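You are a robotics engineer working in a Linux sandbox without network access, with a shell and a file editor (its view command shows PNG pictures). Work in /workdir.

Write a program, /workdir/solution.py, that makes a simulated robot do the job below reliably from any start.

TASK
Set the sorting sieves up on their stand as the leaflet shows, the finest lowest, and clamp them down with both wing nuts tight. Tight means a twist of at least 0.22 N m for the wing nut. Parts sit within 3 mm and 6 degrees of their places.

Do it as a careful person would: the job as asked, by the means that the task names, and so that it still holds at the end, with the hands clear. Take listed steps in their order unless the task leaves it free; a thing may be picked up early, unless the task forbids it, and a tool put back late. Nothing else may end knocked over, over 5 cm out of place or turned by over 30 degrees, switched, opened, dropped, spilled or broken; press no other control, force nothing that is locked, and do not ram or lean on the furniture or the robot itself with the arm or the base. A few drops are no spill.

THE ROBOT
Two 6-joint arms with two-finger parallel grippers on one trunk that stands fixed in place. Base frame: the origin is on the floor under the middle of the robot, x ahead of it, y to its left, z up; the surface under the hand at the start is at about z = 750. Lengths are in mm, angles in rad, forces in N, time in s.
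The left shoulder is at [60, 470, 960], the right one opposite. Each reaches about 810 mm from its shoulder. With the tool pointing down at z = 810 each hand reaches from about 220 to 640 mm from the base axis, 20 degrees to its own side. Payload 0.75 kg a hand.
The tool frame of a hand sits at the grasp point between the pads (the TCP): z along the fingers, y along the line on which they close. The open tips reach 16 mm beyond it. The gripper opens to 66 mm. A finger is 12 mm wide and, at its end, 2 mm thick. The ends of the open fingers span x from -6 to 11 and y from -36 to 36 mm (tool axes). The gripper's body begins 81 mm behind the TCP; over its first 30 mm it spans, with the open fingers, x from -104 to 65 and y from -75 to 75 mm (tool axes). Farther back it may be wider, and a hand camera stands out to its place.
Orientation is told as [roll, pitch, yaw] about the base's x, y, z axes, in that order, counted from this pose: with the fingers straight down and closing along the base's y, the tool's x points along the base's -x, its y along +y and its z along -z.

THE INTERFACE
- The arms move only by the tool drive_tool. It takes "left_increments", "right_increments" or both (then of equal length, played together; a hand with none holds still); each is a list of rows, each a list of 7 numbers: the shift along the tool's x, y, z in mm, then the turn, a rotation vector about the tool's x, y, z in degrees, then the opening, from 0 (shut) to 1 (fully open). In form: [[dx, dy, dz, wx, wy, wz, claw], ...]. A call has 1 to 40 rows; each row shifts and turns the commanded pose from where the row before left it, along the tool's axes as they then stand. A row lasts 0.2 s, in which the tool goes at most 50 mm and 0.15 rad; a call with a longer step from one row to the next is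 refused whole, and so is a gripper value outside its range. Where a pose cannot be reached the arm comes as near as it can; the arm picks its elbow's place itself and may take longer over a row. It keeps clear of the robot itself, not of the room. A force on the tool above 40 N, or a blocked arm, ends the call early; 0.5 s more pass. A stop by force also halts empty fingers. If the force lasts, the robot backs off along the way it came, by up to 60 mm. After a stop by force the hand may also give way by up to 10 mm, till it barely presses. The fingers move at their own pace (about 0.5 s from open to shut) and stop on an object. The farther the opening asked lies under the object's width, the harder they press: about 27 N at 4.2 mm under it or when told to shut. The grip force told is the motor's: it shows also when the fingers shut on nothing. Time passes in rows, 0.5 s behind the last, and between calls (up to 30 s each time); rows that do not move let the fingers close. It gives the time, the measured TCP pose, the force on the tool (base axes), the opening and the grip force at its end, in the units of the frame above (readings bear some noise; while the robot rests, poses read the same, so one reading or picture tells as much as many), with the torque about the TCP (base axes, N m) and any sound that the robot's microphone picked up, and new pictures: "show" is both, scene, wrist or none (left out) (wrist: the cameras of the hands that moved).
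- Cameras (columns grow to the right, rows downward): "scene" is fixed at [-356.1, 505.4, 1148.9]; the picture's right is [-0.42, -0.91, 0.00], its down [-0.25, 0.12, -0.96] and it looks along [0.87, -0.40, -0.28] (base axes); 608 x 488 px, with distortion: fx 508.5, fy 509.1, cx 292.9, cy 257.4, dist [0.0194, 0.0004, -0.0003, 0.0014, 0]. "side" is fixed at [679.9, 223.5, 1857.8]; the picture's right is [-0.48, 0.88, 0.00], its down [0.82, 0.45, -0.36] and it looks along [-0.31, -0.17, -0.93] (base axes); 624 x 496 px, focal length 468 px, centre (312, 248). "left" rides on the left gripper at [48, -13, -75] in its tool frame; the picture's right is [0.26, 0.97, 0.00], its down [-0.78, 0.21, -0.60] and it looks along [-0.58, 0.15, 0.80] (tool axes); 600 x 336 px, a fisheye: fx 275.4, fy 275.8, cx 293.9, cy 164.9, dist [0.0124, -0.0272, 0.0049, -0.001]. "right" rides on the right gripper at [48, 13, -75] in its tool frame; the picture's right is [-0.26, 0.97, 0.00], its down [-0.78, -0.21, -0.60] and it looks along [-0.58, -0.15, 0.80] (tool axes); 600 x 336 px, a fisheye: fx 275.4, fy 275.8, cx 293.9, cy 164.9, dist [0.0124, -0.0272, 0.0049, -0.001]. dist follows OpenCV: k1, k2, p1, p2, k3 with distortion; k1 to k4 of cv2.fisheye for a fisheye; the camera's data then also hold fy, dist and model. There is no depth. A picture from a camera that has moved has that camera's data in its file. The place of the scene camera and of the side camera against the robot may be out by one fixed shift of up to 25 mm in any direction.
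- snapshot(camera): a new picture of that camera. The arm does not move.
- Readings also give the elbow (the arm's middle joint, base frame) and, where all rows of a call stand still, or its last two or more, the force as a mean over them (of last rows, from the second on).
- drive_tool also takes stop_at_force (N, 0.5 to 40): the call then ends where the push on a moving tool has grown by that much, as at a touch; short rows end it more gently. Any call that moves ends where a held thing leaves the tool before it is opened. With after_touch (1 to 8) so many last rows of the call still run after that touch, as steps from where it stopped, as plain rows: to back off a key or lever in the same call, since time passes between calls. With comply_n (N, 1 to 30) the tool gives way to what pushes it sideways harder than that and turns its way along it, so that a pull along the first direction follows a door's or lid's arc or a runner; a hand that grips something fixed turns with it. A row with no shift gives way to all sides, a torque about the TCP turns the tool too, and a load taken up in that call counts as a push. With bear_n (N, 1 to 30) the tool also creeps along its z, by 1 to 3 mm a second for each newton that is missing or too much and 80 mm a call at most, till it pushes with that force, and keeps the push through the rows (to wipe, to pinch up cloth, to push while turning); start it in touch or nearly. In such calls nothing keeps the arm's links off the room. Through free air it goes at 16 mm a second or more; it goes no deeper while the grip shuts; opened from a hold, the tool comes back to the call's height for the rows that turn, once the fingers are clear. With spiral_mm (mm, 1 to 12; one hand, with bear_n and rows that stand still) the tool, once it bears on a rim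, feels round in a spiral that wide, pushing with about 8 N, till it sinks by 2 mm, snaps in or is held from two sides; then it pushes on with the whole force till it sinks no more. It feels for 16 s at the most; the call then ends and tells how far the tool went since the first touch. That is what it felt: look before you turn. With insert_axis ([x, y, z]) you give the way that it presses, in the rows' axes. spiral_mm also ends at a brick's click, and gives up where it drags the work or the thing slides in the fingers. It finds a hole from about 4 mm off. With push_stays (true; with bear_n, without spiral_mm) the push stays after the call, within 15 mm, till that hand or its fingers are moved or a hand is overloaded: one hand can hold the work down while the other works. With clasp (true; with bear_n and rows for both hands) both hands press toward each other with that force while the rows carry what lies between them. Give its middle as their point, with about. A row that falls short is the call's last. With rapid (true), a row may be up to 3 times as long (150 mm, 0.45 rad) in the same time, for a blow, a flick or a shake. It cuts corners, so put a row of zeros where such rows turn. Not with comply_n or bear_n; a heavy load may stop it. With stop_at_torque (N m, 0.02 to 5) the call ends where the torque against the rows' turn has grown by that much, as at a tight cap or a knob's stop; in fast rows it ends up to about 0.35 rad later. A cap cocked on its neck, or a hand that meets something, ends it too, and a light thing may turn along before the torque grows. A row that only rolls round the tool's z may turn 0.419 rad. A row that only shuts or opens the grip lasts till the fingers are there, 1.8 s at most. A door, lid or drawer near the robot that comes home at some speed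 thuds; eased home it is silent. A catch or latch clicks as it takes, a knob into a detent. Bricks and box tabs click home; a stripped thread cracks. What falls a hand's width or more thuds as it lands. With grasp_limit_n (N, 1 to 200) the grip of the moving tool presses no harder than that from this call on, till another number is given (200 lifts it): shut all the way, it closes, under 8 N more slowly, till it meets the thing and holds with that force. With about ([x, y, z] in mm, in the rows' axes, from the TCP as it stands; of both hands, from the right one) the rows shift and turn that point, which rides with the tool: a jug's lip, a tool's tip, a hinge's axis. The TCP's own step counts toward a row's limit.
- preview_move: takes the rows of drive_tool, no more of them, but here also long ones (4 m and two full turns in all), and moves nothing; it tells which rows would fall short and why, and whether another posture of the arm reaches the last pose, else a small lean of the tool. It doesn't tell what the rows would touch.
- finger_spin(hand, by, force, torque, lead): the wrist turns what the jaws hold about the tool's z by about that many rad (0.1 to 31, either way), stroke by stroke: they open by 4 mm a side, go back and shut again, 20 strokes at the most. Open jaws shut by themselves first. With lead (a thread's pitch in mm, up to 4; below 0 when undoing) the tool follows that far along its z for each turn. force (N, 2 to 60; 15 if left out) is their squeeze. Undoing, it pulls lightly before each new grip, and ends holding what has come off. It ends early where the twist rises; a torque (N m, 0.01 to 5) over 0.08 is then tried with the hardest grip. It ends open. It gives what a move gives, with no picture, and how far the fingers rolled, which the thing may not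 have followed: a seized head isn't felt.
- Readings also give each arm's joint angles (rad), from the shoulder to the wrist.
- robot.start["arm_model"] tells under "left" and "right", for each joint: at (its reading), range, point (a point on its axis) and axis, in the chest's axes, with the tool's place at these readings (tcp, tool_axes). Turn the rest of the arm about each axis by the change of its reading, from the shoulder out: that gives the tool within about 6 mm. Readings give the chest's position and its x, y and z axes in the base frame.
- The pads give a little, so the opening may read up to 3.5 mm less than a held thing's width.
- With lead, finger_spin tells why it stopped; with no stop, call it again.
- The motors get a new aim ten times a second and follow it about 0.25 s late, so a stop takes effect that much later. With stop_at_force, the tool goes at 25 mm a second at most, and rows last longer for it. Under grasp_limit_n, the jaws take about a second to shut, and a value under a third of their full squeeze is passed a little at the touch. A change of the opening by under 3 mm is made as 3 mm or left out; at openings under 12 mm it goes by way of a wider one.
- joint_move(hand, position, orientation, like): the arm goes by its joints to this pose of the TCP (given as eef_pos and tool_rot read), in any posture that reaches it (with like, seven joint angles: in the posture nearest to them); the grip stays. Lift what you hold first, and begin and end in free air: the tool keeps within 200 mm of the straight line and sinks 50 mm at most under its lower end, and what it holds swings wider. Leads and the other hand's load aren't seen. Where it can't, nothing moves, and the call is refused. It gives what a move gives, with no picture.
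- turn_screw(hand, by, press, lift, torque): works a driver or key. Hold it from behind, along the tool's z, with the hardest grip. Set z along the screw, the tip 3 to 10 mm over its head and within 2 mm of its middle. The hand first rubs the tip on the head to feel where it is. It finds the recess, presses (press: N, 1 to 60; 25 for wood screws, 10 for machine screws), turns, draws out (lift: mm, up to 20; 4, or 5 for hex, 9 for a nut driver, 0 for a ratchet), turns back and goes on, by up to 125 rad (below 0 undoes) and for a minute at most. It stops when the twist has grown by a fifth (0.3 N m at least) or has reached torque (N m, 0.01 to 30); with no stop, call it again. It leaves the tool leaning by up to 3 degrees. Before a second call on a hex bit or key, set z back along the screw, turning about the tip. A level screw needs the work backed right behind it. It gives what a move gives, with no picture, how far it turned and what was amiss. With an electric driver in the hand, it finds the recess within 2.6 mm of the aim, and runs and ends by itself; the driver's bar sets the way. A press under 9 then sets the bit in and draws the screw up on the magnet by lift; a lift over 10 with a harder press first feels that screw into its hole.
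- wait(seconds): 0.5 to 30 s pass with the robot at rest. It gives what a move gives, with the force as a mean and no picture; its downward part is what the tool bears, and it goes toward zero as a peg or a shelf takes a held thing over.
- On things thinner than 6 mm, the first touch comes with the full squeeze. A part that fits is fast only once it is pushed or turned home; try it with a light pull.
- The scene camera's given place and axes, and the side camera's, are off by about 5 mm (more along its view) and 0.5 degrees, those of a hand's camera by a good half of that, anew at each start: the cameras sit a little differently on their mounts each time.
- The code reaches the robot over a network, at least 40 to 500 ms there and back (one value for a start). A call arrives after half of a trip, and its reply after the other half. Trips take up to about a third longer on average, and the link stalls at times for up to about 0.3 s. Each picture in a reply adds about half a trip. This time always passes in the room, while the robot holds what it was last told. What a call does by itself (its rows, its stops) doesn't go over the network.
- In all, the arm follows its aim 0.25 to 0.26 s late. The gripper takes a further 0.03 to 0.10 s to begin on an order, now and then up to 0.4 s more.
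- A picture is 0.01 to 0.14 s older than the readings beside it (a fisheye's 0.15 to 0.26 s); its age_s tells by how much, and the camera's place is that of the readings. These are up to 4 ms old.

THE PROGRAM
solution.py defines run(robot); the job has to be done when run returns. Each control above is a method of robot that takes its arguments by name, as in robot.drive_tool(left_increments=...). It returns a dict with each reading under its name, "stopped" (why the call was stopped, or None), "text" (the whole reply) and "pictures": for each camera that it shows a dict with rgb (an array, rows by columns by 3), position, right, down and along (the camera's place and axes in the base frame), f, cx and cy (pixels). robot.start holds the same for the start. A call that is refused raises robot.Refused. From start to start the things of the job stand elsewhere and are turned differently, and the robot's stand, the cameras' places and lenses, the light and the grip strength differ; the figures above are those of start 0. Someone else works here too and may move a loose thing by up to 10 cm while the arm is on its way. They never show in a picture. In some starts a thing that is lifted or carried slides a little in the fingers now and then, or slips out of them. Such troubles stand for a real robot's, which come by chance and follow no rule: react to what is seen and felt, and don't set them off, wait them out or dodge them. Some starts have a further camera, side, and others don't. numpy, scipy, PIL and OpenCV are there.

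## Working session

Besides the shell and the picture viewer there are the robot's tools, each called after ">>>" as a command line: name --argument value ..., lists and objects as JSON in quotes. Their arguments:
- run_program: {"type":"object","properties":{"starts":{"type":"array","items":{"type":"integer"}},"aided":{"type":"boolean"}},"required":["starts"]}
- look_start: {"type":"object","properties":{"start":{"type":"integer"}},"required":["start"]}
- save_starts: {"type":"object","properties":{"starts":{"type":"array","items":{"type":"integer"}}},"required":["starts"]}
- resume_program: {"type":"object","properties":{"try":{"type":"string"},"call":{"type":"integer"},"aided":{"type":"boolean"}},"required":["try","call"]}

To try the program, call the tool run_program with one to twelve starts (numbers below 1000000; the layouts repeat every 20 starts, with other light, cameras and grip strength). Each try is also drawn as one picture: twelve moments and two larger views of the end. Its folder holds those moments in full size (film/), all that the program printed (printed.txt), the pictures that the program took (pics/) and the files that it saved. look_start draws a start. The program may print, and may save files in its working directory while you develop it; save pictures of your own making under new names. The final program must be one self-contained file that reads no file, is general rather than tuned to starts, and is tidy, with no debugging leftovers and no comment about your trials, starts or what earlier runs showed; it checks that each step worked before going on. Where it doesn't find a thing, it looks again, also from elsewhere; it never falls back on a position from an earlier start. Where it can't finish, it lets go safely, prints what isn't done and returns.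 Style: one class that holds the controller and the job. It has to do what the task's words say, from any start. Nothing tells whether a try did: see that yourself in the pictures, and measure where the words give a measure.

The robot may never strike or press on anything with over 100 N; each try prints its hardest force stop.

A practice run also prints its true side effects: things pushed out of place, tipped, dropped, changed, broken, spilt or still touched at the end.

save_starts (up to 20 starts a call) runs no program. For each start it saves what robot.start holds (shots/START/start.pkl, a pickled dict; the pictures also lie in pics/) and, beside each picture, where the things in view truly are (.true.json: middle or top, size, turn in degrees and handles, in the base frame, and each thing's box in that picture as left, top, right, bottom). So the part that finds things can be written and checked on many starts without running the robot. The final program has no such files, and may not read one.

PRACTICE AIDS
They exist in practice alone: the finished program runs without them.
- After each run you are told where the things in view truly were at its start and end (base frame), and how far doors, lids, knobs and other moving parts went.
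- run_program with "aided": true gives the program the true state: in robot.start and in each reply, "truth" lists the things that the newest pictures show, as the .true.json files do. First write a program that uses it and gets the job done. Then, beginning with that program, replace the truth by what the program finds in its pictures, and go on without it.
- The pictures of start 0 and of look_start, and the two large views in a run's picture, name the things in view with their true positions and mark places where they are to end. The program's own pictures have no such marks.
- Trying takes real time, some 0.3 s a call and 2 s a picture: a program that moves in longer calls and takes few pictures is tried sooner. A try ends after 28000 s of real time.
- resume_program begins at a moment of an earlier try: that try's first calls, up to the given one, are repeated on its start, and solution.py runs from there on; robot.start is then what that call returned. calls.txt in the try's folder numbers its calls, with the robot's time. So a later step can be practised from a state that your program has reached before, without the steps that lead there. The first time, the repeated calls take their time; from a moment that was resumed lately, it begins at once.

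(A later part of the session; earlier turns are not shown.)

```bash
cd /workdir; cat src/g_move.py src/i_job.py
```

```text
    # ------------------------------------------------------------ finding ways

    def arm_extent(self, hand, q, opening=None):
        """The room that an arm takes: fingers, palm, links, and what it holds."""
        arm, T = self.arms[hand], self.tool(hand, q)
        *fingers, palm = hand_solids(hand, T, arm.opening if opening is None else opening)
        joints = chain(hand, q + arm.errors[6:12])[1]
        held = [(arm.held.pieces, T @ arm.grip)] if arm.held and opening is None else []
        return np.vstack([extent(fingers + held), extent([palm], 5), span(joints[1:3], 45), span(joints[2:4], 42)])

    def room_extent(self, without=()):
        """The room that the things take; the table and the board come first."""
        things = [(thing.pieces, thing.T) for thing in self.things[1:] if not any(thing is one for one in without)]
        return extent([(GROUND + SURROUNDINGS, self.board.T), (PLATFORM, pose())] + things)

    def effort(self, hand, T, opening, room):
        """How awkward it is to come to the tool pose T and work there."""
        if not within_reach(hand, T):
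            return math.inf
        total = 0.0 if joint_room(self.joints_for(hand, shifted(T, 35 * Z))) > 0 else math.inf
        for there in (T, backed_off(T)):
            q = self.joints_for(hand, there)
            total += strain(q) / 2
            if total == math.inf:
                break
            arm = self.arm_extent(hand, q, opening)
            free = min(clearance(arm, room[2:]), clearance(arm[6:], room[:2]))
            total += math.exp(-free / 6) if free > 0.5 and clearance(arm[:6], room[1:2]) > 0 else math.inf
        return total

    def route(self, hand, goal, room):
        """A clear way to a posture, as the postures along it, or None."""
        def free(q):
            return clearance(self.arm_extent(hand, q), room)

        def is_clear(a, b):
            key = a.tobytes() + b.tobytes()
            if key not in checked:
                steps = np.random.default_rng(0).permutation(np.linspace(a, b, 2 + int(stride(a, b) / 22)))
                checked[key] = all(free(q) > min(14, *(0.7 * there - 1 + 0.07 * stride(q, end) for end, there in ends))
                                   for q in steps)
            return checked[key]

        start, checked = self.arms[hand].q, {}
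        ends = [(start, min(free(start), 1.5 * free(start))), (goal, max(free(goal), 0))]
        ways = [[start, a, b, goal] for a, b in itertools.product(stopovers(hand, start), stopovers(hand, goal))]
        ways.sort(key=lambda way: sum(map(stride, way, way[1:])))
        return next((way for way in ways if all(is_clear(way[k], way[k + 1]) for k in (2, 0, 1))), None)

    def travel(self, hand, T, pace=44.0):
        """Go to a tool pose round all obstacles; the other arm makes way if it has to."""
        goal, other, held = self.joints_for(hand, T), OTHER[hand], [self.arms[hand].held]
        for last in (False, True):
            beside = self.arm_extent(other, self.arms[other].q) + np.float32([[-8], [8]])
            way = self.route(hand, goal, np.vstack([self.room_extent(held), beside]))
            if way:
                self.follow(hand, paced(way, pace))
                return
            if last or T is REST[hand]:
                raise Setback(f'no clear way for the {hand} arm')
            self.travel(other, REST[other])

    def best_move(self, part, goals):
        """The easiest way for one hand to take a part to one of the (pose, dislike) goals, or None."""
        room, best = self.room_extent([part]), Record(effort=math.inf)
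        starts = [(T, 0.0) for T in alike(part)]
        for hand, (grasp, total, width) in itertools.product(HANDS, sorted(grasps(part), key=lambda one: one[1])):
            chosen = []
            for poses in (starts, goals):
                if total < best.effort:
                    efforts = [dislike + self.effort(hand, T @ grasp, OPENING[part.kind], room)
                               if total + dislike < best.effort else math.inf for T, dislike in poses]
                    total += min(efforts)
                    chosen.append(poses[int(np.argmin(efforts))][0])
            if total < best.effort:
                best = Record(effort=total, hand=hand, grasp=grasp, width=width, start=chosen[0], goal=chosen[1])
        return best if best.effort < math.inf else None

    def free_spots(self, part, near):
        """Free spots on the board, well apart, the near and roomy ones first."""
        radius = max(norm(corner[:2]) for piece in part.pieces for corner in piece.corners)
        room, rated, found = self.room_extent([part])[2:], [], []
        grid = ground_grid(self.board.T, *(np.arange(radius + 5 - half, half - radius - 5, 10) for half in BOARD_HALF),
                           BOARD_TOP + 5)
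        for spot in grid.reshape(-1, 3):
            free = min(clearance(span(spot[None], radius), room), self.board_margin(spot) - radius + 10)
            if free > 8:
                rated.append((norm((spot - near)[:2]) + 5 * max(0, 42 - free), spot))
        for _, spot in sorted(rated, key=lambda one: one[0]):
            if all(norm(spot - other) > 55 for other in found):
                found.append(spot)
        return found

    def relay_goals(self, part):
        """Sets of poses on the board from which a part is easier to take on to the stand."""
        if not is_lying(part.T) or part.kind in ROUND:
            for spot in self.free_spots(part, BETWEEN_HANDS)[:6]:
                poses = parking_poses(part, spot, np.eye(3))
                onward = [self.best_move(Record(**{**vars(part), 'T': T}), self.seats(part))
                          for T in poses[:1 if part.kind in ROUND else len(poses) // 2]]
                yield [(T, move.effort) for T, move in zip(poses, itertools.cycle(onward)) if move]
            return
        spots = self.free_spots(part, 0.7 * part.T[:3, 3] + 0.3 * BETWEEN_HANDS)[:3]
        tilts = np.outer((-120, -60, 60, 120), Y) if part.kind == 'yoke' else np.outer(range(-32, 33, 8), X)
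        for spot in spots:
            yield [(T, 2 * math.sin(2 * norm(tilt)) ** 2) for tilt in tilts * DEG for T in parking_poses(part, spot, turn(tilt))]
        for spot in spots:
            yield [(T, 4 + 3 * T[0, 2]) for T in parking_poses(part, spot, part.T[:3, :3])]

    def relay_move(self, part):
        """An easy move of a part to another spot of the board."""
        moves = []
        for goals in filter(None, self.relay_goals(part)):
            moves += filter(None, [self.best_move(part, goals)])
            if moves and moves[-1].effort < 4.5:
                break
        if not moves:
            raise Setback(f'no way to take the {part.name}')
        return min(moves, key=lambda move: move.effort)

    def best_post(self, hand, part, goal, worker_poses):
        """The tool pose from which a hand best watches the other one bring a part to the goal."""
        arm, worker = self.arms[hand], OTHER[hand]
        room = np.vstack([self.room_extent([part]), extent([(part.pieces, shifted(goal, up * Z)) for up in (0, 30)], 18)]
                         + [self.arm_extent(worker, self.joints_for(worker, T), OPENING[part.kind])
                            + np.float32([[-20], [20]]) for T in worker_poses])
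        placed = Record(pieces=part.pieces, T=shifted(goal, 8 * Z))
        target = carry(placed.T, 5 * Z)
        worker_eye = unit(carry(worker_poses[0], MOUNT[worker][:3, 3]) - target)
        blocking = [Record(pieces=pieces, T=T) for pieces, T in hand_solids(worker, shifted(worker_poses[0], 8 * Z), 20)]
        blocking += [thing for thing in self.things if thing is not part]
        marks = np.vstack([carry(placed.T, piece.edges[::4, 0]) for piece in part.pieces])
        plate = carry(self.stand.T, STAND[0].edges[::6, 0] + 12 * Z)
        options = []
        for toward, lean, roll, distance in itertools.product(
                np.arange(-10, 131, 20) * -SIDE[hand] * DEG, np.arange(15, 91, 15) * DEG,
                np.arange(-135, 181, 45) * DEG, (160, 200, 250, 310)):
            R = hand_axes(toward + roll, lean, toward)
            sight = R @ unit(np.array([-0.42, 0.1 * SIDE[hand], 0.9]))
            T = pose(R, target - distance * sight - R @ arm.mount[:3, 3])
            if 0.12 < -sight[2] < 0.8 and within_reach(hand, T):
                q = self.joints_for(hand, T)
                options.append((strain(q) + distance / 150 + 3 * (sight[2] + 0.4) ** 2 + (sight @ worker_eye) ** 4
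                                + stride(q, arm.q) / 2000, q, T))
        best, view = (math.inf, None), Record(**vars(arm.view))
        view.hands = view.hands[:2]
        for cost, q, T in sorted(options, key=lambda option: option[0]):
            if cost >= best[0]:
                break
            if clearance(self.arm_extent(hand, q, FULL_OPENING), room) > 12:
                view.T = self.camera(hand, q)
                cost += 2 * (1 - in_sight(view, marks, blocking).mean()) + 1 - in_sight(view, plate, blocking).mean()
                best = min(best, (cost, T), key=lambda option: option[0])
        if best[1] is None:
            raise Setback(f'no place to watch from for the {hand} hand')
        return best[1]

    # ------------------------------------------------------------ fetching a part

    def confirm(self, hand, part, doubt):
        """Look whether a part still rests where it was, and just where."""
        before = part.T
        fit = fit_pose(part, doubt_at_rest(part, doubt), [(self.look(hand), part)], self.things, 2)
        if fit.share < 0.4:
            part.T = before
            raise Setback(f'the {part.name} is no longer where it was')

    def check_grip(self, hand, part):
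        arm = self.arms[hand]
        if arm.opening < 0.6 or abs(arm.opening - arm.width) > 5:
            raise Setback(f'the {hand} hand has no hold of the {part.name}')

    def pick(self, part, move):
        hand, arm, part.T = move.hand, self.arms[move.hand], move.start
        arm.claw, arm.width = 1.0, move.width
        self.travel(hand, backed_off(part.T @ move.grasp))
        self.confirm(hand, part, 3)
        arm.claw = OPENING[part.kind] / FULL_OPENING
        self.glide(hand, backed_off(part.T @ move.grasp, 9 if part.kind == 'nut' else 22), 15)
        self.confirm(hand, part, 1)
        T = part.T @ move.grasp
        self.settle(hand, backed_off(T, 5), slack=(1.2, 1.5, 0.04), tries=2)
        for heights in ([2.5, 1, 0, 0], [0, 0], [-1, -1]):
            if self.steer(hand, pose(p=FINGERTIP), T @ pose(p=FINGERTIP), heights, learn=False) < 1.8:
                break
        self.fingers(hand, 0, grasp_limit_n=10 if part.kind == 'nut' and is_lying(part.T) else 200)
        self.check_grip(hand, part)
        arm.held, arm.grip, arm.taken_at = part, inverse(self.tool(hand)) @ part.T, T
        arm.grip[1, 3] = inverse(move.grasp)[1, 3]
        self.glide(hand, shifted(T, 32 * Z), 15)
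        self.check_grip(hand, part)

    def let_go(self, hand, opening):
        """Take the load off the arm, open the fingers and draw them back."""
        arm = self.arms[hand]
        self.follow(hand, [arm.q], learn=False)
        if arm.held:
            arm.held.T, arm.held = self.tool(hand) @ arm.grip, None
        self.fingers(hand, opening)
        self.draw_back(hand)

    def release(self, hand):
        self.let_go(hand, OPENING[self.arms[hand].held.kind])

    def draw_back(self, hand):
        ways = [backed_off(self.tool(hand), distance) for distance in (APPROACH, 30, 15)]
        self.glide(hand, next((T for T in ways if joint_room(self.joints_for(hand, T)) > 0), ways[-1]))

    def clear_hands(self):
        """Put back what a hand still holds, and draw both hands away from the things."""
        for hand, arm in self.arms.items():
            if arm.held and arm.opening > 0.6:
                if norm((self.tool(hand) - arm.taken_at)[:2, 3]) > 15:
                    self.steer(hand, arm.grip, self.tool(hand) @ arm.grip, np.arange(2, arm.held.mouth + 10, 3))
                    self.travel(hand, shifted(arm.taken_at, 25 * Z))
                self.glide(hand, shifted(arm.taken_at, 1.5 * Z), 10)
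                self.release(hand)
            arm.held = None
            if clearance(self.arm_extent(hand, arm.q), self.room_extent()) < 8:
                self.let_go(hand, max(arm.opening + 10, arm.claw * FULL_OPENING) if arm.opening > 0.6 else 0)

    def set_down(self, hand, T):
        """Put the held part on the board, with the tool turned as at T and over it."""
        arm = self.arms[hand]
        self.travel(hand, shifted(T, 25 * Z))
        self.measure(hand, [hand], 2.5)
        T = shifted(T, (BOARD_TOP - lowest(arm.held.pieces, T @ arm.grip)) * Z)
        self.glide(hand, shifted(T, 6 * Z), 15)
        self.steer(hand, arm.grip, T @ arm.grip, [3, 1, -0.5, -1], learn=False)
        self.release(hand)

    # ------------------------------------------------------------ putting a part in its place

    def refit(self, part, doubt, views):
        """Fit a part that may be tilted to the views, and then the views and the part together."""
        prior, doubt = part.T, doubt_in_hand(part, doubt)
        fit = fit_pose(part, doubt, [(view, part) for view in views], self.things, 3)
        refine_poses([part] + views, [prior] + [view.T for view in views], block_diag(doubt, *[spread(1, 0.004)] * len(views)),
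                     list(itertools.product(views, [self.board, self.stand, part])), self.things)
        return fit

    def measure(self, hand, watchers, doubt):
        """See with these hands' cameras how the held part sits in the fingers."""
        arm = self.arms[hand]
        part = arm.held
        self.check_grip(hand, part)
        part.T = prior = self.tool(hand) @ arm.grip
        views = [self.look(one) for one in watchers]
        for wider in (doubt, 8):
            part.T = prior
            fit = self.refit(part, wider, views)
            if fit.share > 0.5:
                break
        if fit.share < 0.3:
            raise Setback(f'the {part.name} is not to be seen in the hand')
        arm.grip = inverse(self.tool(hand)) @ part.T

    def steer(self, hand, grip, T, heights, learn=True):
        """Bring a frame of the hand to these heights over T; gives the height that it got to.

        The waist and the elbow, which stick and slip, stay still."""
        arm, nimble = self.arms[hand], [1, 3, 4, 5]
        here = self.tool(hand) @ grip
        keyed = arm.held and arm.held.kind == 'yoke'
        scale = 1 / np.array([0.3, 0.3, 0.3, 0.03, 0.03, 0.005 if keyed else 0.1])
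        J = jacobian(hand, arm.q, here[:3, 3])[:, nimble] * scale[:, None]
        path = np.tile(arm.q, (len(heights), 1))
        for q, height in zip(path, heights):
            q[nimble] += np.linalg.lstsq(J, gap(here, shifted(T, height * Z)) * scale, rcond=None)[0]
        self.follow(hand, list(path), learn=learn)
        return gap(T, self.tool(hand) @ grip)[2]

    def insert(self, hand, goal, post):
        """Lower the held part into its seat; where it lands on the rim, lift it and try again."""
        arm, mouth = self.arms[hand], self.arms[hand].held.mouth
        entry = shifted(goal, self.stand.T[:3, :3] @ self.stack_offset) if arm.held.kind in ROUND else goal
        self.travel(hand, shifted(goal, (mouth + 12) * Z) @ inverse(arm.grip))
        if norm(gap(self.tool(OTHER[hand]), post)[:3]) > 20:
            self.travel(OTHER[hand], post)
        self.measure(hand, HANDS, 3.5)
        self.check_stand(self.arms[OTHER[hand]].view)
        self.glide(hand, shifted(entry, (mouth + 6) * Z) @ inverse(arm.grip))
        for attempt in range(14):
            if attempt % 2 == 0:
                self.measure(hand, HANDS, 1.2)
            self.steer(hand, arm.grip, entry, mouth + np.array([6, 6, 4, 2.5, 2.5]))
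            height = self.steer(hand, arm.grip, entry, mouth + np.arange(1.5, -4, -1), learn=False)
            if height < mouth - 2:
                height = self.steer(hand, arm.grip, goal, np.linspace(mouth - 4, -1.5, 3 + int(mouth / 4)), learn=False)
                self.measure(hand, HANDS, 1.5)
                if standing_proud(arm.held, goal) < arm.held.slack:
                    return self.release(hand)
            self.steer(hand, arm.grip, entry, np.linspace(height + 2, mouth + 6, 3 + int(mouth / 4)))
        raise Setback(f'the {arm.held.name} does not go into its place')

    def seats(self, part):
        """The poses in which a part may go onto the stand, each with how little it is liked."""
        sides = [side for side in (-1, 1) if side not in self.nuts] if part.kind == 'nut' else [0]
        return [(T, 0.0) for side in sides for T in turned_about(
            self.stand.T @ pose(p=(0, side * ROD_OFFSET, part.height)), 2 if part.kind == 'yoke' else 24)]

    def accept(self, part, goal, watcher):
        """Check that a part has stayed in its seat, and count it to the stand from now on."""
        seat = inverse(self.stand.T) @ goal
        views = [self.look(watcher, drift=2), self.look(OTHER[watcher])]
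        part.T = self.stand.T @ seat
        fit = self.refit(part, 2, views)
        local = inverse(self.stand.T) @ part.T
        offset = (local[:3, 3] - seat[:3, 3]) * [1, 1, 0]
        if fit.share < 0.4 or norm(offset) > 2.8 or standing_proud(part, self.stand.T @ seat) > 2.2:
            raise Setback(f'the {part.name} does not sit in its place')
        if part.kind == 'nut':
            part.side, part.turned, part.pushed, part.drags = int(np.sign(seat[1, 3])), 0.0, 0.0, [0.1]
            self.nuts[part.side] = part
        else:
            self.stack_offset = offset
            seated = upright(seat[:3, 3] + offset, heading(local[:3, 0]))
            self.stand.pieces = self.stand.pieces + [moved(piece, seated) for piece in part.pieces]
            self.forget(part)

    def advance(self, part):
        """Take a part one move nearer to its seat; tells whether it is there."""
        move = None if is_lying(part.T) else self.best_move(part, self.seats(part))
        if not move:
            move = self.relay_move(part)
            self.pick(part, move)
            self.set_down(move.hand, move.goal @ move.grasp)
            if part.kind == 'nut' and not self.find_nut(part, carry(part.T, NUT_MIDDLE), [self.look(move.hand)]):
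                raise Setback('the wing nut has not stayed where it was put')
            return False
        watcher, T = OTHER[move.hand], move.goal @ move.grasp
        post = self.best_post(watcher, part, move.goal, [T, backed_off(T), move.start @ move.grasp])
        self.arms[watcher].claw = 1.0
        self.travel(watcher, post)
        self.look(watcher)
        self.pick(part, move)
        self.insert(move.hand, move.goal, post)
        self.accept(part, move.goal, watcher)
        return True

    def install(self, part):
        if part.kind == 'nut':
            self.seek_nut(part)
        if not any(thing is part for thing in self.things):
            raise Setback(f'the {part.name} is not to be found')
        if not any(self.advance(part) for _ in range(5)):
            raise Setback(f'no way to bring the {part.name} to the stand')
```

```bash
cd /workdir; cat src/j_stand.py src/k_clamp.py src/m_run.py
```

```text
    # ------------------------------------------------------------ handling the stand

    def check_stand(self, view):
        share, count = agreement([(view, self.stand)], self.things)
        if share < 0.35 and count > 40:
            raise Setback('the stand is no longer where it was')

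    def easiest_hold(self, hand, spots, point, opening, room, way=0):
        """The best tool pose, on the stand's axes, with a point of the hand at one of the spots, or None.

        The hand must be able to go that way from there."""
        options = []
        for spot, swing, lean in itertools.product(carry(self.stand.T, spots), np.arange(-40, 41, 10) * DEG,
                                                   np.arange(20, 61, 4) * DEG):
            R = hand_axes(heading(spot - SHOULDER[hand]) + swing, lean)
            T = pose(R, spot - R @ point)
            effort = self.effort(hand, T, opening, room) + strain(self.joints_for(hand, shifted(T, way)))
            options.append((effort + lean ** 2 + swing ** 2, T))
        effort, T = min(options, key=lambda option: option[0])
        return inverse(self.stand.T) @ T if effort < math.inf else None

    def reach_for(self, hand, hold, opening):
        """Bring a hand to a pose on the stand's axes."""
        if hold is None:
            raise Setback(f'no way for the {hand} hand to hold the stand')
        self.arms[hand].claw = 0.5
        self.travel(hand, backed_off(self.stand.T @ hold))
        self.check_stand(self.look(hand, drift=2))
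        self.fingers(hand, opening, grasp_limit_n=200)
        self.glide(hand, self.stand.T @ hold, 15)

    def slide_stand(self, way):
        """Take hold of both rods low down and walk the stand that way over the board, as far as the arms allow."""
        rods = {hand: np.array([0, side * ROD_OFFSET, 50.0]) for hand, side in SIDE.items()}
        self.clear_hands()
        for way in (way, 0.7 * way, 0.4 * way):
            holds = {hand: self.easiest_hold(hand, [rods[hand]], PAD_MIDDLE, ROD_OPENING, self.room_extent(), way)
                     for hand in HANDS}
            if all(hold is not None for hold in holds.values()):
                break
        for hand, arm in self.arms.items():
            self.reach_for(hand, holds[hand], ROD_OPENING)
            self.settle(hand, self.stand.T @ holds[hand], slack=(1.5, 4, 0.05), tries=2)
            self.fingers(hand, 0)
            if not 1.5 < arm.opening < 9:
                raise Setback(f'the {hand} hand has no hold of its rod')
            holds[hand] = self.tool(hand)
        grips, count = {hand: inverse(holds[hand]) @ self.stand.T for hand in HANDS}, 2 + int(norm(way) / 10)
        for step, hand in zip(range(1, count + 2), itertools.cycle(HANDS)):
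            self.glide(hand, shifted(holds[hand], way * min(1, step / count) - Z), 10, learn=False)
            left, right = (carry(self.tool(one) @ grips[one], rods[one]) for one in HANDS)
            self.place_stand(upright((left + right) / 2, heading(left - right) - 90 * DEG))
        for hand in HANDS:
            self.let_go(hand, ROD_OPENING)
        for hand in HANDS:
            self.check_stand(self.look(hand, drift=2))

    def draw_stand_near(self):
        """Slide the stand toward the robot if the hands would have to lean far to turn its nuts."""
        def distance(way):
            return max(min(norm((nut.T[:3, 3] + way - SHOULDER[hand])[:2]) for hand in HANDS) for nut in self.nuts.values())

        for _ in range(3):
            ways = [-length * self.board.T[:3, 0] for length in range(0, 120, 5)]
            ways = [way for way in ways if self.board_margin(carry(self.stand.T, STAND[0].corners) + way).min() > 3]
            if ways and distance(0) > max(EASY_REACH + 25, distance(ways[-1]) + 15):
                self.slide_stand(next((way for way in ways if distance(way) < EASY_REACH), ways[-1]))

    def put_stand_back(self):
        for _ in range(4):
            way = carry(self.board.T, self.stand_place) - self.stand.T[:3, 3]
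            if norm(way) < 20:
                return
            self.slide_stand(way)
        raise Setback('the stand does not slide back')

    # ------------------------------------------------------------ turning the nuts

    def place_nut(self, nut, yaw):
        """Note a nut's pose on its rod from how far it has been turned."""
        nut.T = upright(carry(self.stand.T, (0, nut.side * ROD_OFFSET, nut.height - PITCH * nut.turned / math.tau)), yaw)

    def turning_posture(self, nut):
        """The hand that stands most upright over a nut with its elbow well bent, and its joint readings there."""
        for lean, hand in itertools.product(np.arange(4, 40) * DEG, HANDS):
            R = hand_axes(heading(nut.T[:3, 3] - SHOULDER[hand]), lean)
            q = self.joints_for(hand, pose(R, carry(nut.T, PINS_OUT * Z) - R @ PINS))
            if q[2] > max(0.7, 1.3 - 1.5 * lean) and joint_room(q) > 0.03:
                return hand, q
        raise Setback('no hand reaches the wing nut')

    def brace(self, hand, sweep):
        """Set the shut fingers on the stand's plate, clear of the room that the other hand sweeps."""
        corners = [(-36, 44 * side, PLATE_HEIGHT + 6) for side in (-1, 1)]
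        hold = self.easiest_hold(hand, corners, FINGERTIP, 0, np.vstack([self.room_extent(), sweep]))
        self.reach_for(hand, hold, 0)
        self.glide(hand, shifted(self.stand.T @ hold, -7 * Z), 15, learn=False)
        self.press(hand)

    def press(self, hand):
        q = self.arms[hand].q
        step = jacobian(hand, q, carry(self.tool(hand), FINGERTIP))[2] * -BRACE_FORCE / JOINT_STIFFNESS
        self.follow(hand, list(np.linspace(q, q + step, 7)[1:]), learn=False)

    def work_nut(self, hand, path, learn=False, **options):
        """Move the hand that turns a nut; tells whether it got there. A stop ends the other hand's push."""
        stopped = self.follow(hand, path, learn, harmless=('torque grew', 'left the tool'), **options)
        if stopped:
            self.press(OTHER[hand])
        return not stopped

    def with_pins_at(self, hand, q, point, joints=(1, 3, 4)):
        """The posture q, changed in these joints alone so that the point lies between the fingers."""
        q, joints = q.copy(), list(joints)
        for _ in range(2):
            here = carry(self.tool(hand, q), PINS)
            q[joints] += np.linalg.lstsq(jacobian(hand, q, here)[:3, joints], point - here, rcond=None)[0]
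        return q

    def pins_off(self, hand, nut):
        """How far the fingers' middle is from a nut's axis, and how high over its foot."""
        off = carry(self.tool(hand), PINS) - nut.T[:3, 3]
        return norm(off[:2]), off[2]

    def pins_to(self, hand, nut, heights, learn=False):
        """Move the fingers along a nut's axis."""
        q = self.arms[hand].q
        self.work_nut(hand, [self.with_pins_at(hand, q, carry(nut.T, height * Z)) for height in heights], learn)

    def torque(self, hand):
        return -self.arms[hand].moment @ self.tool(hand)[:3, 2]

    def roll(self, hand, nut, to, limit):
        """Roll the hand about the line midway between its fingers; tells whether it got there."""
        arm, point = self.arms[hand], carry(self.tool(hand), PINS)
        path = [self.with_pins_at(hand, np.r_[arm.q[:5], angle], point, (3, 4))
                for angle in np.linspace(arm.q[5], to, 2 + int(abs(to - arm.q[5]) / 0.14))[1:]]
        free = self.work_nut(hand, path, stop_at_torque=limit)
        nut.pushed = max(nut.pushed, arm.q[5] - nut.entered_at - FREE_PLAY)
        return free

    def hover(self, hand, nut):
        """Hold the fingers over both sides of the wings, with room to roll on."""
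        arm, wings = self.arms[hand], compass(heading(nut.T[:3, 0]) - nut.pushed)
        angle = min(np.arange(-2.7, 0.45, 0.03), key=lambda a: abs(self.tool(hand, np.r_[arm.q[:5], a])[:3, 1] @ wings))
        if abs(angle - arm.q[5]) > 0.2:
            self.play(hand, [arm.aim @ upright((0, 0, 0), (angle - arm.q[5]) * share) for share in (0.5, 1)])
        if (np.abs(arm.q - nut.posture)[[0, 2]] > (0.018, 0.05)).any():
            q = self.with_pins_at(hand, np.r_[nut.posture[:5], arm.q[5]], carry(nut.T, (PINS_OUT + 2) * Z))
            self.work_nut(hand, list(np.linspace(arm.q, q, 4)[1:]), learn=True)
        for _ in range(2):
            aside, height = self.pins_off(hand, nut)
            if aside > 1.6 or abs(height - PINS_OUT) > 6:
                self.pins_to(hand, nut, [PINS_OUT - 3] * 2, learn=True)

    def see_wings(self, hand, nut):
        """Look just where a nut is, and how far it has followed the hand."""
        self.hover(hand, nut)
        view, expected, poses = self.look(hand, drift=1.5), heading(nut.T[:3, 0]) - nut.pushed, []
        nut.turned += nut.pushed
        slip, nut.pushed = min(45 * DEG, nut.pushed / 2), 0.0
        for yaw in np.arange(0, 180, 9) * DEG:
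            self.place_nut(nut, yaw)
            poses.append(nut.T)
        best = best_fit(nut, poses, [view], self.things, 4, 6)
        self.place_nut(nut, expected)
        if belief(best) < 0.4:
            raise Setback('the wing nut is not to be seen on its rod')
        nut.turned += wrap(expected - heading(best.T[:3, 0]) + slip, math.pi) - slip
        nut.T = upright(best.T[:3, 3], heading(best.T[:3, 0]))

    def enter(self, hand, nut):
        """Lower the fingers on both sides of a nut's hub."""
        for _ in range(5):
            self.hover(hand, nut)
            for heights in ([11, 6, 2.5, 0, 0], [0, 0], [0, 0], [0, 0]):
                self.pins_to(hand, nut, PINS_IN + np.array(heights))
                aside, height = self.pins_off(hand, nut)
                if aside < 2.5 and -3.5 < height - PINS_IN < 2.5:
                    nut.entered_at = self.arms[hand].q[5]
                    return
                if aside > 4:
                    break
            self.leave(hand, nut)
        raise Setback('the fingers do not get down beside the wing nut')

    def leave(self, hand, nut):
        self.arms[hand].claw = RUNNING_OPENING / FULL_OPENING
        for extra in (0, 2, 4, 6):
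            height = self.pins_off(hand, nut)[1]
            if height < PINS_OUT - 6:
                self.pins_to(hand, nut, np.linspace(height + 4, PINS_OUT + extra, 4))
        self.see_wings(hand, nut)

    def attend_to(self, nut):
        """Bring one hand over a nut and hold the stand down with the other; gives the first."""
        self.clear_hands()
        self.place_nut(nut, heading(nut.T[:3, 0]))
        hand, q = self.turning_posture(nut)
        nut.posture, self.arms[hand].claw = q, 1.0
        self.travel(hand, shifted(self.tool(hand, q), 10 * Z))
        self.check_stand(self.look(hand, drift=2))
        self.fingers(hand, RUNNING_OPENING, grasp_limit_n=200)
        self.brace(OTHER[hand], np.vstack([self.arm_extent(hand, np.r_[q[:5], a]) for a in np.arange(-2.8, 2.9, 0.4)]))
        self.see_wings(hand, nut)
        return hand

    def run_down(self, hand, nut):
        """Turn a nut down its rod, stroke by stroke, till it is about to bear on the yoke."""
        for _ in range(30):
            left = SNUG_TURNS * math.tau - nut.turned
            if left < 0.4:
                return
            self.enter(hand, nut)
            free = self.roll(hand, nut, min(nut.entered_at + FREE_PLAY + min(left, LONGEST_STROKE), LAST_ROLL), 0.3)
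            nut.drags += [self.torque(hand)] * free
            self.leave(hand, nut)
            if not free and left < math.tau:
                return
        raise Setback('the wing nut does not run down its rod')

    def tighten(self, hand, nut):
        """Turn a nut on in small steps till two readings in a row show that it is tight."""
        arm, drag = self.arms[hand], np.median(nut.drags)
        for _ in range(10):
            self.enter(hand, nut)
            self.fingers(hand, TIGHTENING_OPENING)
            angle, torques = nut.entered_at + FREE_PLAY - 0.2, [0.0]
            end = min(angle + LONGEST_STROKE, LAST_ROLL)
            while (angle < end and min(torques[-2:]) < TIGHT and self.pins_off(hand, nut)[0] < 8
                   and self.roll(hand, nut, angle, 1.0)):
                torques.append(self.torque(hand) - drag)
                angle += 0.03 if torques[-1] > TIGHT else 0.2 if len(torques) > 4 and max(torques[-2:]) < 0.12 else 0.1
            self.fingers(hand, RUNNING_OPENING + 5)
            self.roll(hand, nut, arm.q[5] - 0.4, 1.0)
            self.leave(hand, nut)
            if min(torques[-2:]) > TIGHT:
                return
        raise Setback('the wing nut does not come tight')

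    def screw(self, nut, tight):
        hand = self.attend_to(nut)
        self.run_down(hand, nut)
        if tight:
            self.tighten(hand, nut)

    # ------------------------------------------------------------ the job

    def persist(self, step, *details):
        """Do a step; after a setback, look everything over and do it again."""
        for attempt in range(6):
            try:
                if attempt and step != self.first_survey:
                    self.clear_hands()
                    self.survey()
                return step(*details)
            except Setback as setback:
                print(f'Setback: {setback}.')
        raise Setback('the same step has failed six times')

    def assemble(self):
        self.persist(self.first_survey)
        while self.loose:
            if self.loose[0].kind == 'nut':
                self.persist(self.survey)
            self.persist(self.install, self.loose[0])
            self.loose.pop(0)

    def clamp(self):
        """Run one nut down, tighten the other against it, then tighten and try both in turn."""
        first, second = self.nuts.values()
        self.persist(self.draw_stand_near)
        for nut, tight in ((second, False), (first, True), (second, True), (first, True)):
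            self.persist(self.screw, nut, tight)
        self.persist(self.put_stand_back)

    def stand_back(self):
        self.clear_hands()
        for hand in HANDS:
            self.travel(hand, REST[hand])

    def work(self):
        try:
            self.assemble()
            self.clamp()
            print('Done: the sieves are stacked and both wing nuts are tight.')
        except Setback as setback:
            missing = [f'the {part.name} is not on the stand' for part in self.loose] + ['the clamp is not tight']
            print(f'Not done, as {setback}: {", ".join(missing)}.')
        for _ in range(2):
            try:
                return self.stand_back()
            except Setback as setback:
                print(f'Setback: {setback}.')
        return None


def run(robot):
    SieveJob(robot).work()
```

```bash
cd /workdir; cat src/h_find.py; cat dev/full.py; cat dev/sb.py
```

```text
    # ------------------------------------------------------------ finding the things

    def lay_out(self, views, height, step, rate):
        """A grid over the work area at a height, the sum of the views' ratings on it, and how many saw it."""
        grid = ground_grid(self.board.T, np.arange(-250, 251, step), np.arange(-510, 511, step), BOARD_TOP + height)
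        values, weights = np.zeros((2, *grid.shape[:2]))
        for view in views:
            rgb, seen = overhead(view, grid, self.things[1:])
            values += seen * rate(Record(rgb=rgb, wood=view.wood, seen=seen, grid=grid, eye=view.T[:3, 3]))
            weights += seen
        return grid, values, weights

    def board_margin(self, points):
        """How far inside the board's edge these points lie."""
        return (BOARD_HALF - np.abs(carry(inverse(self.board.T), points)[..., :2])).min(-1)

    def grounds_near(self, spot):
        """The heights at which a thing seen near a spot may rest."""
        margin = self.board_margin(spot)
        return [BOARD_TOP] * int(margin > -15) + [TABLE_TOP] * int(margin < 3)

    def is_open(self, grid):
        """Which points of a grid lie on the open part of the table."""
        local = carry(inverse(self.board.T), grid)
        local[..., 2] = 1
        outside = [(local @ piece.planes[:, :3].T + piece.planes[:, 3]).max(-1) > 0 for piece in SURROUNDINGS]
        return np.all(outside, axis=0) & (grid[..., 0] > TABLE_EDGE)

    def find_board(self, views):
        """Lay the board roughly where its shape covers the most wood."""
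        grid, values, weights = self.lay_out(views, 0, 5, lambda laid: woodiness(laid.rgb, laid.wood))
        size = tuple((2 * (BOARD_HALF[::-1] // 5) + 1).astype(int))
        score = cv2.boxFilter(values - 0.4 * weights, -1, size, borderType=cv2.BORDER_CONSTANT)
        self.board.T = upright(grid[next(peaks(cv2.GaussianBlur(score, (0, 0), 3), 1, 1))])

    def get_bearings(self, hand, views):
        """Calibrate an arm afresh from its views, beginning with each in turn; gives how well they fit."""
        arm, outcomes = self.arms[hand], []
        for first in range(len(views)):
            arm.errors, arm.cov, arm.last_seen = np.zeros(24), np.diag(ARM_ERRORS ** 2), None
            for view in views[first:] + views[:first]:
                self.locate(view)
            outcomes.append((np.mean([view.fit.share for view in views]), arm.errors, arm.cov, arm.last_seen))
            if min(view.fit.share for view in views) > 0.66:
                break
        _, arm.errors, arm.cov, arm.last_seen = max(outcomes, key=lambda outcome: outcome[0])
        return np.median([self.locate(view).fit.share for view in views])

    def likely_poses(self, thing, views):
        """Level poses at which the views show a thing's paint in its shape."""
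        piece = thing.pieces[0]
        grid, values, weights = self.lay_out(views, piece.corners[:, 2].max() - 3, 4,
                                             lambda laid: looks_like(piece.paint, laid.rgb, laid.wood))
        yaws = [0.0] if piece.radius else np.arange(-90, 90, 10) * DEG
        scores = np.array([outline_score(values, weights, piece, yaw, 4) for yaw in yaws]) * self.is_open(grid)
        for cell in peaks(scores.max(0), 4, 10):
            yield upright(grid[cell], heading(self.board.T[:3, 0]) + yaws[scores.argmax(0)[cell]])

    def ways_to_rest(self, thing, T):
        """The poses near this one in which a thing may rest: level, on edge, or tipped over the board's edge."""
        spot, R = T[:2, 3], turn(heading(T[:3, 0]) * Z)
        poses = [pose(R, np.r_[spot, ground]) for ground in self.grounds_near(T[:3, 3])]
        if thing.kind == 'yoke':
            poses += [resting(YOKE, R @ turn(90 * DEG * Y), spot + R[:2, 0] * aside, level[2, 3], YOKE_HEIGHT / 2 * Z)
                      for level in poses for aside in (-10, 0, 10)]
        for axis, place, half in zip(self.board.T[:3, :2].T, carry(inverse(self.board.T), T[:3, 3]), BOARD_HALF):
            if -15 < abs(place) - half < 55:
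                poses.append(pose(turn(0.2 * np.sign(place) * np.cross(Z, axis)) @ R, np.r_[spot, BOARD_TOP - 3]))
        return poses

    def forget(self, thing):
        self.things = [one for one in self.things if one is not thing]

    def find(self, thing, views, guesses=()):
        """Find a thing in the views, at one of the guessed poses or anywhere; tells whether it did."""
        self.forget(thing)
        groups, fits = [guesses] + [self.ways_to_rest(thing, T) for T in self.likely_poses(thing, views)], []
        pairs = [(view, thing) for view in views]
        for poses in groups:
            if not any(belief(fit) > 0.6 for fit in fits):
                for thing.T in poses:
                    fits.append(fit_pose(thing, doubt_at_rest(thing, 4), pairs, self.things + [thing], 2))
        best = max(fits, key=lambda fit: belief(fit) - norm(fit.T[:2, 2]) * (0.8 if self.board_margin(fit.T[:3, 3]) > 4 else 0.1))
        thing.T = best.T
        if belief(best) < 0.6:
            leaning = fit_pose(thing, doubt_in_hand(thing, 5), pairs, self.things + [thing], 3)
            best = leaning if belief(leaning) > belief(best) + 0.15 else best
            thing.T = best.T
        return belief(best) > 0.42

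    def nut_spots(self, views):
        """Spots at which something small lies that is none of the known things, the likeliest first."""
        def rate(laid):
            margin = self.board_margin(laid.eye + (laid.grid - laid.eye) * (1 + 5 / (laid.eye[2] - BOARD_TOP)))
            return sum(oddness(laid.rgb, laid.wood, laid.seen & zone) for zone in (margin > 3, margin < -3))

        grid, values, weights = self.lay_out(views, 4, 2, rate)
        score = (local_mean(values, weights + 0.5, 3.5) - 1.5 * local_mean(values, weights + 0.5, 12)) * self.is_open(grid)
        room = extent([(thing.pieces, thing.T) for thing in self.things[1:]])
        return [grid[cell] for cell in peaks(score, 12, 13) if clearance(span(grid[cell][None]), room) > 6]

    def find_nut(self, nut, spot, views):
        """Try each way a nut can rest near a spot, and once more round the best fit if that is poor."""
        eye, fits = views[0].T[:3, 3], []
        while len(fits) < 2 and not any(belief(fit) > 0.6 for fit in fits):
            poses = [T for ground in self.grounds_near(spot)
                     for T in resting_nuts(spot + (eye - spot) * (ground + 7 - spot[2]) / (eye - spot)[2], ground)]
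            fits.append(best_fit(nut, poses, views, self.things, 11, 12))
            spot = carry(fits[-1].T, NUT_MIDDLE)
        best = max(fits, key=belief)
        nut.T = best.T
        return belief(best) > 0.42

    def close_ups(self, spot):
        """Two near views of a spot, from different sides."""
        room, options, views = self.room_extent(), [], []
        for hand, yaw, lean, swing in itertools.product(HANDS, np.arange(-90, 91, 30) * DEG, (0, 0.25, 0.5), (-0.7, 0, 0.7)):
            outward = heading(spot - SHOULDER[hand])
            R = hand_axes(outward + yaw, lean, outward + swing)
            T = pose(R, spot - R @ (-10, 0, 75))
            options.append((self.effort(hand, T, FULL_OPENING, room + np.float32([[-10], [10]])) + lean, hand, T))
        for _ in range(2):
            effort, hand, T = min(options, key=lambda option: option[0] + sum(
                3 * math.exp(-norm(carry(option[2], MOUNT[option[1]][:3, 3]) - view.T[:3, 3]) / 50) for view in views))
            if effort < math.inf:
                self.arms[hand].claw = 1.0
                self.travel(hand, T)
                views.append(self.look(hand))
        return views

    def seek_nut(self, nut):
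        """Look closely at the likely spots till one of them turns out to be a nut."""
        for spot in self.spots[:5]:
            self.things = [thing for thing in self.things if not (thing is nut or thing.kind == 'spot' and thing.spot is spot)]
            views = self.close_ups(spot)
            self.things.append(nut)
            if views and self.find_nut(nut, spot, views):
                return
            self.forget(nut)

    def look_round(self):
        """Pictures of the whole board from both hands, each time from a little elsewhere."""
        views, swing = [], 14 * math.sin(2.2 * self.surveys)
        self.surveys += 1
        for x, y, z, yaw, lean, toward in SURVEY:
            for hand, side in SIDE.items():
                self.arms[hand].claw = 1.0
                R = hand_axes(side * (yaw + swing) * DEG, lean * DEG, side * toward * DEG)
                self.travel(hand, self.board.T @ pose(R, (x, side * (y + abs(swing)), z + abs(swing))))
            views += [self.picture(hand) for hand in HANDS]
        return views

    def take_stock(self, views):
        """Find the stand, the loose parts, and the spots where nuts may lie."""
        self.things, before = [self.board], self.stand.T
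        found = self.find(self.stand, views, [before])
        after, self.stand.T = self.stand.T, before
        self.things += [self.stand, *self.nuts.values()]
        if not found:
            raise Setback('the stand is not to be seen')
        if self.stand.pieces is STAND or norm(gap(before, after) * [1, 1, 0, 0, 0, 60]) > 2:
            self.place_stand(after)
        large = [part for part in self.loose if part.kind != 'nut']
        for part in sorted(large, key=lambda part: part.pieces[0].paint not in STRONG_PAINTS):
            if self.find(part, views, [] if part.T is None else [part.T, self.seats(part)[0][0]]):
                self.things.append(part)
        self.spots = self.nut_spots(views)
        self.things += [Record(kind='spot', spot=spot, pieces=[drum(22, -5, 13)], T=pose(p=spot))
                        for spot in self.spots[:len(self.loose) - len(large)]]

    def survey(self):
        self.take_stock([self.locate(view, drift=2) for view in self.look_round()])

    def first_survey(self):
        """Find the board, calibrate both arms on it and find the parts."""
        for hand in HANDS:
            self.take_over(hand)
        for hand in HANDS:
            self.glide(hand, shifted(FIRST_LOOK[hand], 15 * self.surveys * X))
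        self.things = [self.board]
        self.find_board([self.picture(hand) for hand in HANDS])
        self.stand.T = self.board.T @ pose(p=STAND_ON_BOARD)
        self.things.append(self.stand)
        views = self.look_round()
        for hand, own in zip(HANDS, (views[0::2], views[1::2])):
            self.find_fingers(hand, own)
            self.get_bearings(hand, own)
        shift = -np.mean([arm.errors[:3] for arm in self.arms.values()], axis=0) * [1, 1, 0]
        self.board.T, self.stand.T = shifted(self.board.T, shift), shifted(self.stand.T, shift)
        if min(self.get_bearings(hand, own) for hand, own in zip(HANDS, (views[0::2], views[1::2]))) < 0.6:
            raise Setback('the board is not to be made out')
        self.take_stock(views)
        self.stand_place = carry(inverse(self.board.T), self.stand.T[:3, 3])
class FullJob(DevJob):
    def locate(s, view, *a, **k):
        T0=s.camera(view.hand,view.q); v=SieveJob.locate(s,view,*a,**k); who=sys._getframe(1).f_code.co_name
        if who=='look': who=sys._getframe(2).f_code.co_name; s.keep(v,who); print(f'   look#{s.nview} c{s.robot.n} t{s.reply["t"]:.0f} {view.hand} {who} {v.fit.share:.2f}/{v.fit.count}',(gap(T0,v.T)*MM).round(1))
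        return v
    look=SieveJob.look
    def take_stock(s, views):
        try: super().take_stock(views)
        finally:
            for v in views: s.keep(v,'survey')
            print(f'STOCK #{s.nview-9}-{s.nview} c{s.robot.n} t{s.reply["t"]:.0f}',' '.join(f'{v.fit.share:.2f}/{v.fit.count}' for v in views),'board',s.board.T[:2,3].round(1),s.true('board'))
            for p in s.things[1:]:
                if p.kind!='spot': print('   ',p.name,p.T[:3,3].round(1),tilt_of(p.T),'%.2f/%d'%agreement([(v,p) for v in views],s.things),s.near_true(p))
            print('    spots',[x[:2].round() for x in s.spots[:4]],s.true('wing nut'))
    def persist(s, step, *d):
        s.checkpoint(str(s.robot.n)); print('STEP',step.__name__,[getattr(x,'name',x) for x in d],f't{s.reply["t"]:.0f}')
        def wrapped(*d):
            try: return step(*d)
            except Setback: print('  at',[f.name for f in traceback.extract_tb(sys.exc_info()[2])][1:],f'c{s.robot.n} t{s.reply["t"]:.0f}'); s.checkpoint(f'{s.robot.n}_fail'); raise
        return super().persist(step if step==s.first_survey else wrapped,*d)
    def accept(s, part, *a):
        super().accept(part,*a); print('ACCEPT',part.name,s.stack_offset,s.near_true(part))
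    def set_down(s, hand, T):
        p=s.arms[hand].held; super().set_down(hand,T); print('SETDOWN',p.name,s.near_true(p))
    def turning_posture(s, nut):
        h,q=super().turning_posture(nut); print('TURN',nut.side,h,'lean',180-tilt_of(s.tool(h,q)),'q2 %.2f'%q[2]); return h,q
    def place_stand(s, T):
        super().place_stand(T); print('  STAND',sys._getframe(1).f_code.co_name,(s.stand.T-s.board.T)[:2,3].round(1),round(heading(s.stand.T[:3,0])/DEG,1),[t[:3] for t in s.true('stand')+s.true('board')],[a.force.round() for a in s.arms.values()])
    def see_wings(s, hand, nut):
        t0,p=nut.turned,nut.pushed; super().see_wings(hand,nut)
        print(f'  WINGS pushed {p/DEG:.0f} went {(nut.turned-t0)/DEG:.0f} total {nut.turned/math.tau:.2f}','%.2f/%d'%agreement([(s.arms[hand].view,nut)],s.things),'yaw',round(heading(nut.T[:3,0])/DEG),s.near_true(nut),'off',(carry(inverse(s.stand.T),nut.T[:3,3])[:2]-[0,58*nut.side]).round(1),'dq',(s.arms[hand].q-nut.posture)[[0,2]].round(3))
    def pins_to(s, hand, nut, heights, **k):
        super().pins_to(hand,nut,heights,**k); print('  pins',round(heights[-1]),(carry(s.tool(hand),PINS)-nut.T[:3,3]).round(1),s.arms[hand].force.round())
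    def roll(s, hand, nut, to, limit):
        r=super().roll(hand,nut,to,limit); a=s.arms[hand]
        print(f'  roll {to:.2f} {a.q[5]:.2f} M {s.torque(hand):.2f} w {a.opening} g {s.reply[hand+"_grasp_force"]}',(carry(s.tool(hand),PINS)-nut.T[:3,3]).round(1),'' if r else 'STOP',[t[1] for t in s.near_true(nut)]); return r
    def press(s, hand):
        super().press(hand); s.tell(hand,'  press')
    def play(s, *a, **k):
        r=super().play(*a,**k)
        if r: print('  stopped:',r)
        return r
def run(robot):
    try: j=FullJob(Counted(robot)); j.work(); print('END',j.robot.n,j.reply['t'])
    except Exception: traceback.print_exc(file=sys.stdout); j.checkpoint('crash')
    print(' '*3000)
import sys,glob,re
for d in sorted(glob.glob(f'/workdir/runs/{sys.argv[1]}_start*'),key=lambda d:int(d.split('start')[-1])):
    L=open(d+'/printed.txt').read().split('\n'); out=[]; step=''; at=''
    for l in L:
        if l.startswith('STEP'): step=re.sub(r"[\[\]']|STEP |install | t\d+",'',l)
        if l.startswith('  at '): at=re.sub(r"[\[\]',]",'',l[5:])
        if l.startswith('Setback'):
            m=l[9:70]
            if out and out[-1][0]==(step,m): out[-1][1]+=1
            else: out.append([(step,m),1,at])
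        if l.startswith(('Done','Not done','Traceback')): out.append([(l[:9],''),1,''])
    print(d.split('start')[-1]+':',' || '.join(f'{k[0]}: {k[1]} x{n} [{a}]' if k[1] else k[0] for k,n,a in out))
```

```bash
cd /workdir; python3 dev/sb.py 034 | sed 's/ || /\n      /g; s/install <genexpr> advance//g; s/follow follow play play//g' | cut -c1-200
```

```text
52: wing nut: the right arm was stopped: stopped in row 10 (right hand): th x1 [ set_down set_down travel  c236 t468]
      wing nut: the right arm was stopped: stopped in row 21 (right hand): th x1 [ set_down set_down travel  c363 t759]
      Done: the
53: medium sieve: the medium sieve is no longer where it was. x1 [ pick pick confirm confirm c95 t186]
      Done: the
54: catch pan: the catch pan does not go into its place. x1 [ insert c108 t200]
      wing nut: the right hand has no hold of the wing nut. x1 [ pick pick check_grip c463 t930]
      screw wing nut, True: the stand is no longer where it was. x6 [screw attend_to check_stand c861 t1799]
      Not done,
55: clamp yoke: the right arm was stopped: stopped in row 4 (right hand): the x1 [ pick pick glide  c209 t347]
      wing nut: the right arm was stopped: stopped in row 4 (right hand): the x1 [ set_down set_down steer steer  c364 t683]
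      Done: the
56: wing nut: no way to take the wing nut. x3 [ relay_move c288 t613]
      screw wing nut, True: the stand is no longer where it was. x6 [screw attend_to brace reach_for check_stand c766 t1735]
      Not done,
57: fine sieve: the stand is no longer where it was. x1 [ insert check_stand c66 t170]
      draw_stand_near : the left arm was stopped: stopped in row 3 (left hand): the h x1 [draw_stand_near slide_stand reach_for travel  c395 t950]
      draw_stand_near : the left arm was stopped: stopped in row 28 (left hand): the  x1 [draw_stand_near slide_stand reach_for travel  c418 t1027]
      draw_stand_near : the right arm was stopped: stopped in row 25 (right hand): th x1 [draw_stand_near slide_stand reach_for travel  c449 t1119]
      draw_stand_near : the right arm was stopped: stopped in row 27 (right hand): th x2 [draw_stand_near slide_stand reach_for travel  c483 t1221]
      draw_stand_near : the right arm was stopped: stopped in row 25 (right hand): th x1 [draw_stand_near slide_stand reach_for travel  c551 t1426]
      Not done,
58: wing nut: the right arm was stopped: stopped in row 26 (right hand): th x1 [ set_down set_down travel  c331 t658]
      Done: the
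59: sieve lid: the left arm was stopped: stopped in row 4 (left hand): the h x1 [ pick pick glide  c167 t339]
      Done: the
61: wing nut: the wing nut is no longer where it was. x1 [ pick pick confirm confirm c346 t604]
      put_stand_back : the stand is no longer where it was. x1 [put_stand_back slide_stand check_stand c785 t1435]
      Done: the
64: fine sieve: the fine sieve is no longer where it was. x1 [ pick pick confirm confirm c58 t125]
      wing nut: no way to take the wing nut. x2 [ relay_move c360 t679]
      wing nut: the wing nut is not to be found. x1 [install c426 t887]
      wing nut: no way to take the wing nut. x2 [ relay_move c450 t958]
      wing nut: the wing nut is no longer where it was. x1 [ pick pick confirm confirm c509 t1140]
      Not done,
67: draw_stand_near : the left arm was stopped: stopped in row 5 (left hand): the f x1 [draw_stand_near slide_stand reach_for glide  c373 t713]
      draw_stand_near : the left arm was stopped: stopped in row 27 (left hand): the  x1 [draw_stand_near slide_stand reach_for travel  c399 t787]
      draw_stand_near : the left arm was stopped: stopped in row 1 (left hand): the f x1 [draw_stand_near slide_stand reach_for fingers fingers play play c427 t860]
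      draw_stand_near : the left arm was stopped: stopped in row 6 (left hand): the f x2 [draw_stand_near slide_stand reach_for glide  c456 t938]
      draw_stand_near : the stand is no longer where it was. x1 [draw_stand_near slide_stand reach_for check_stand c510 t1092]
      Not done,
68: Done: the
```

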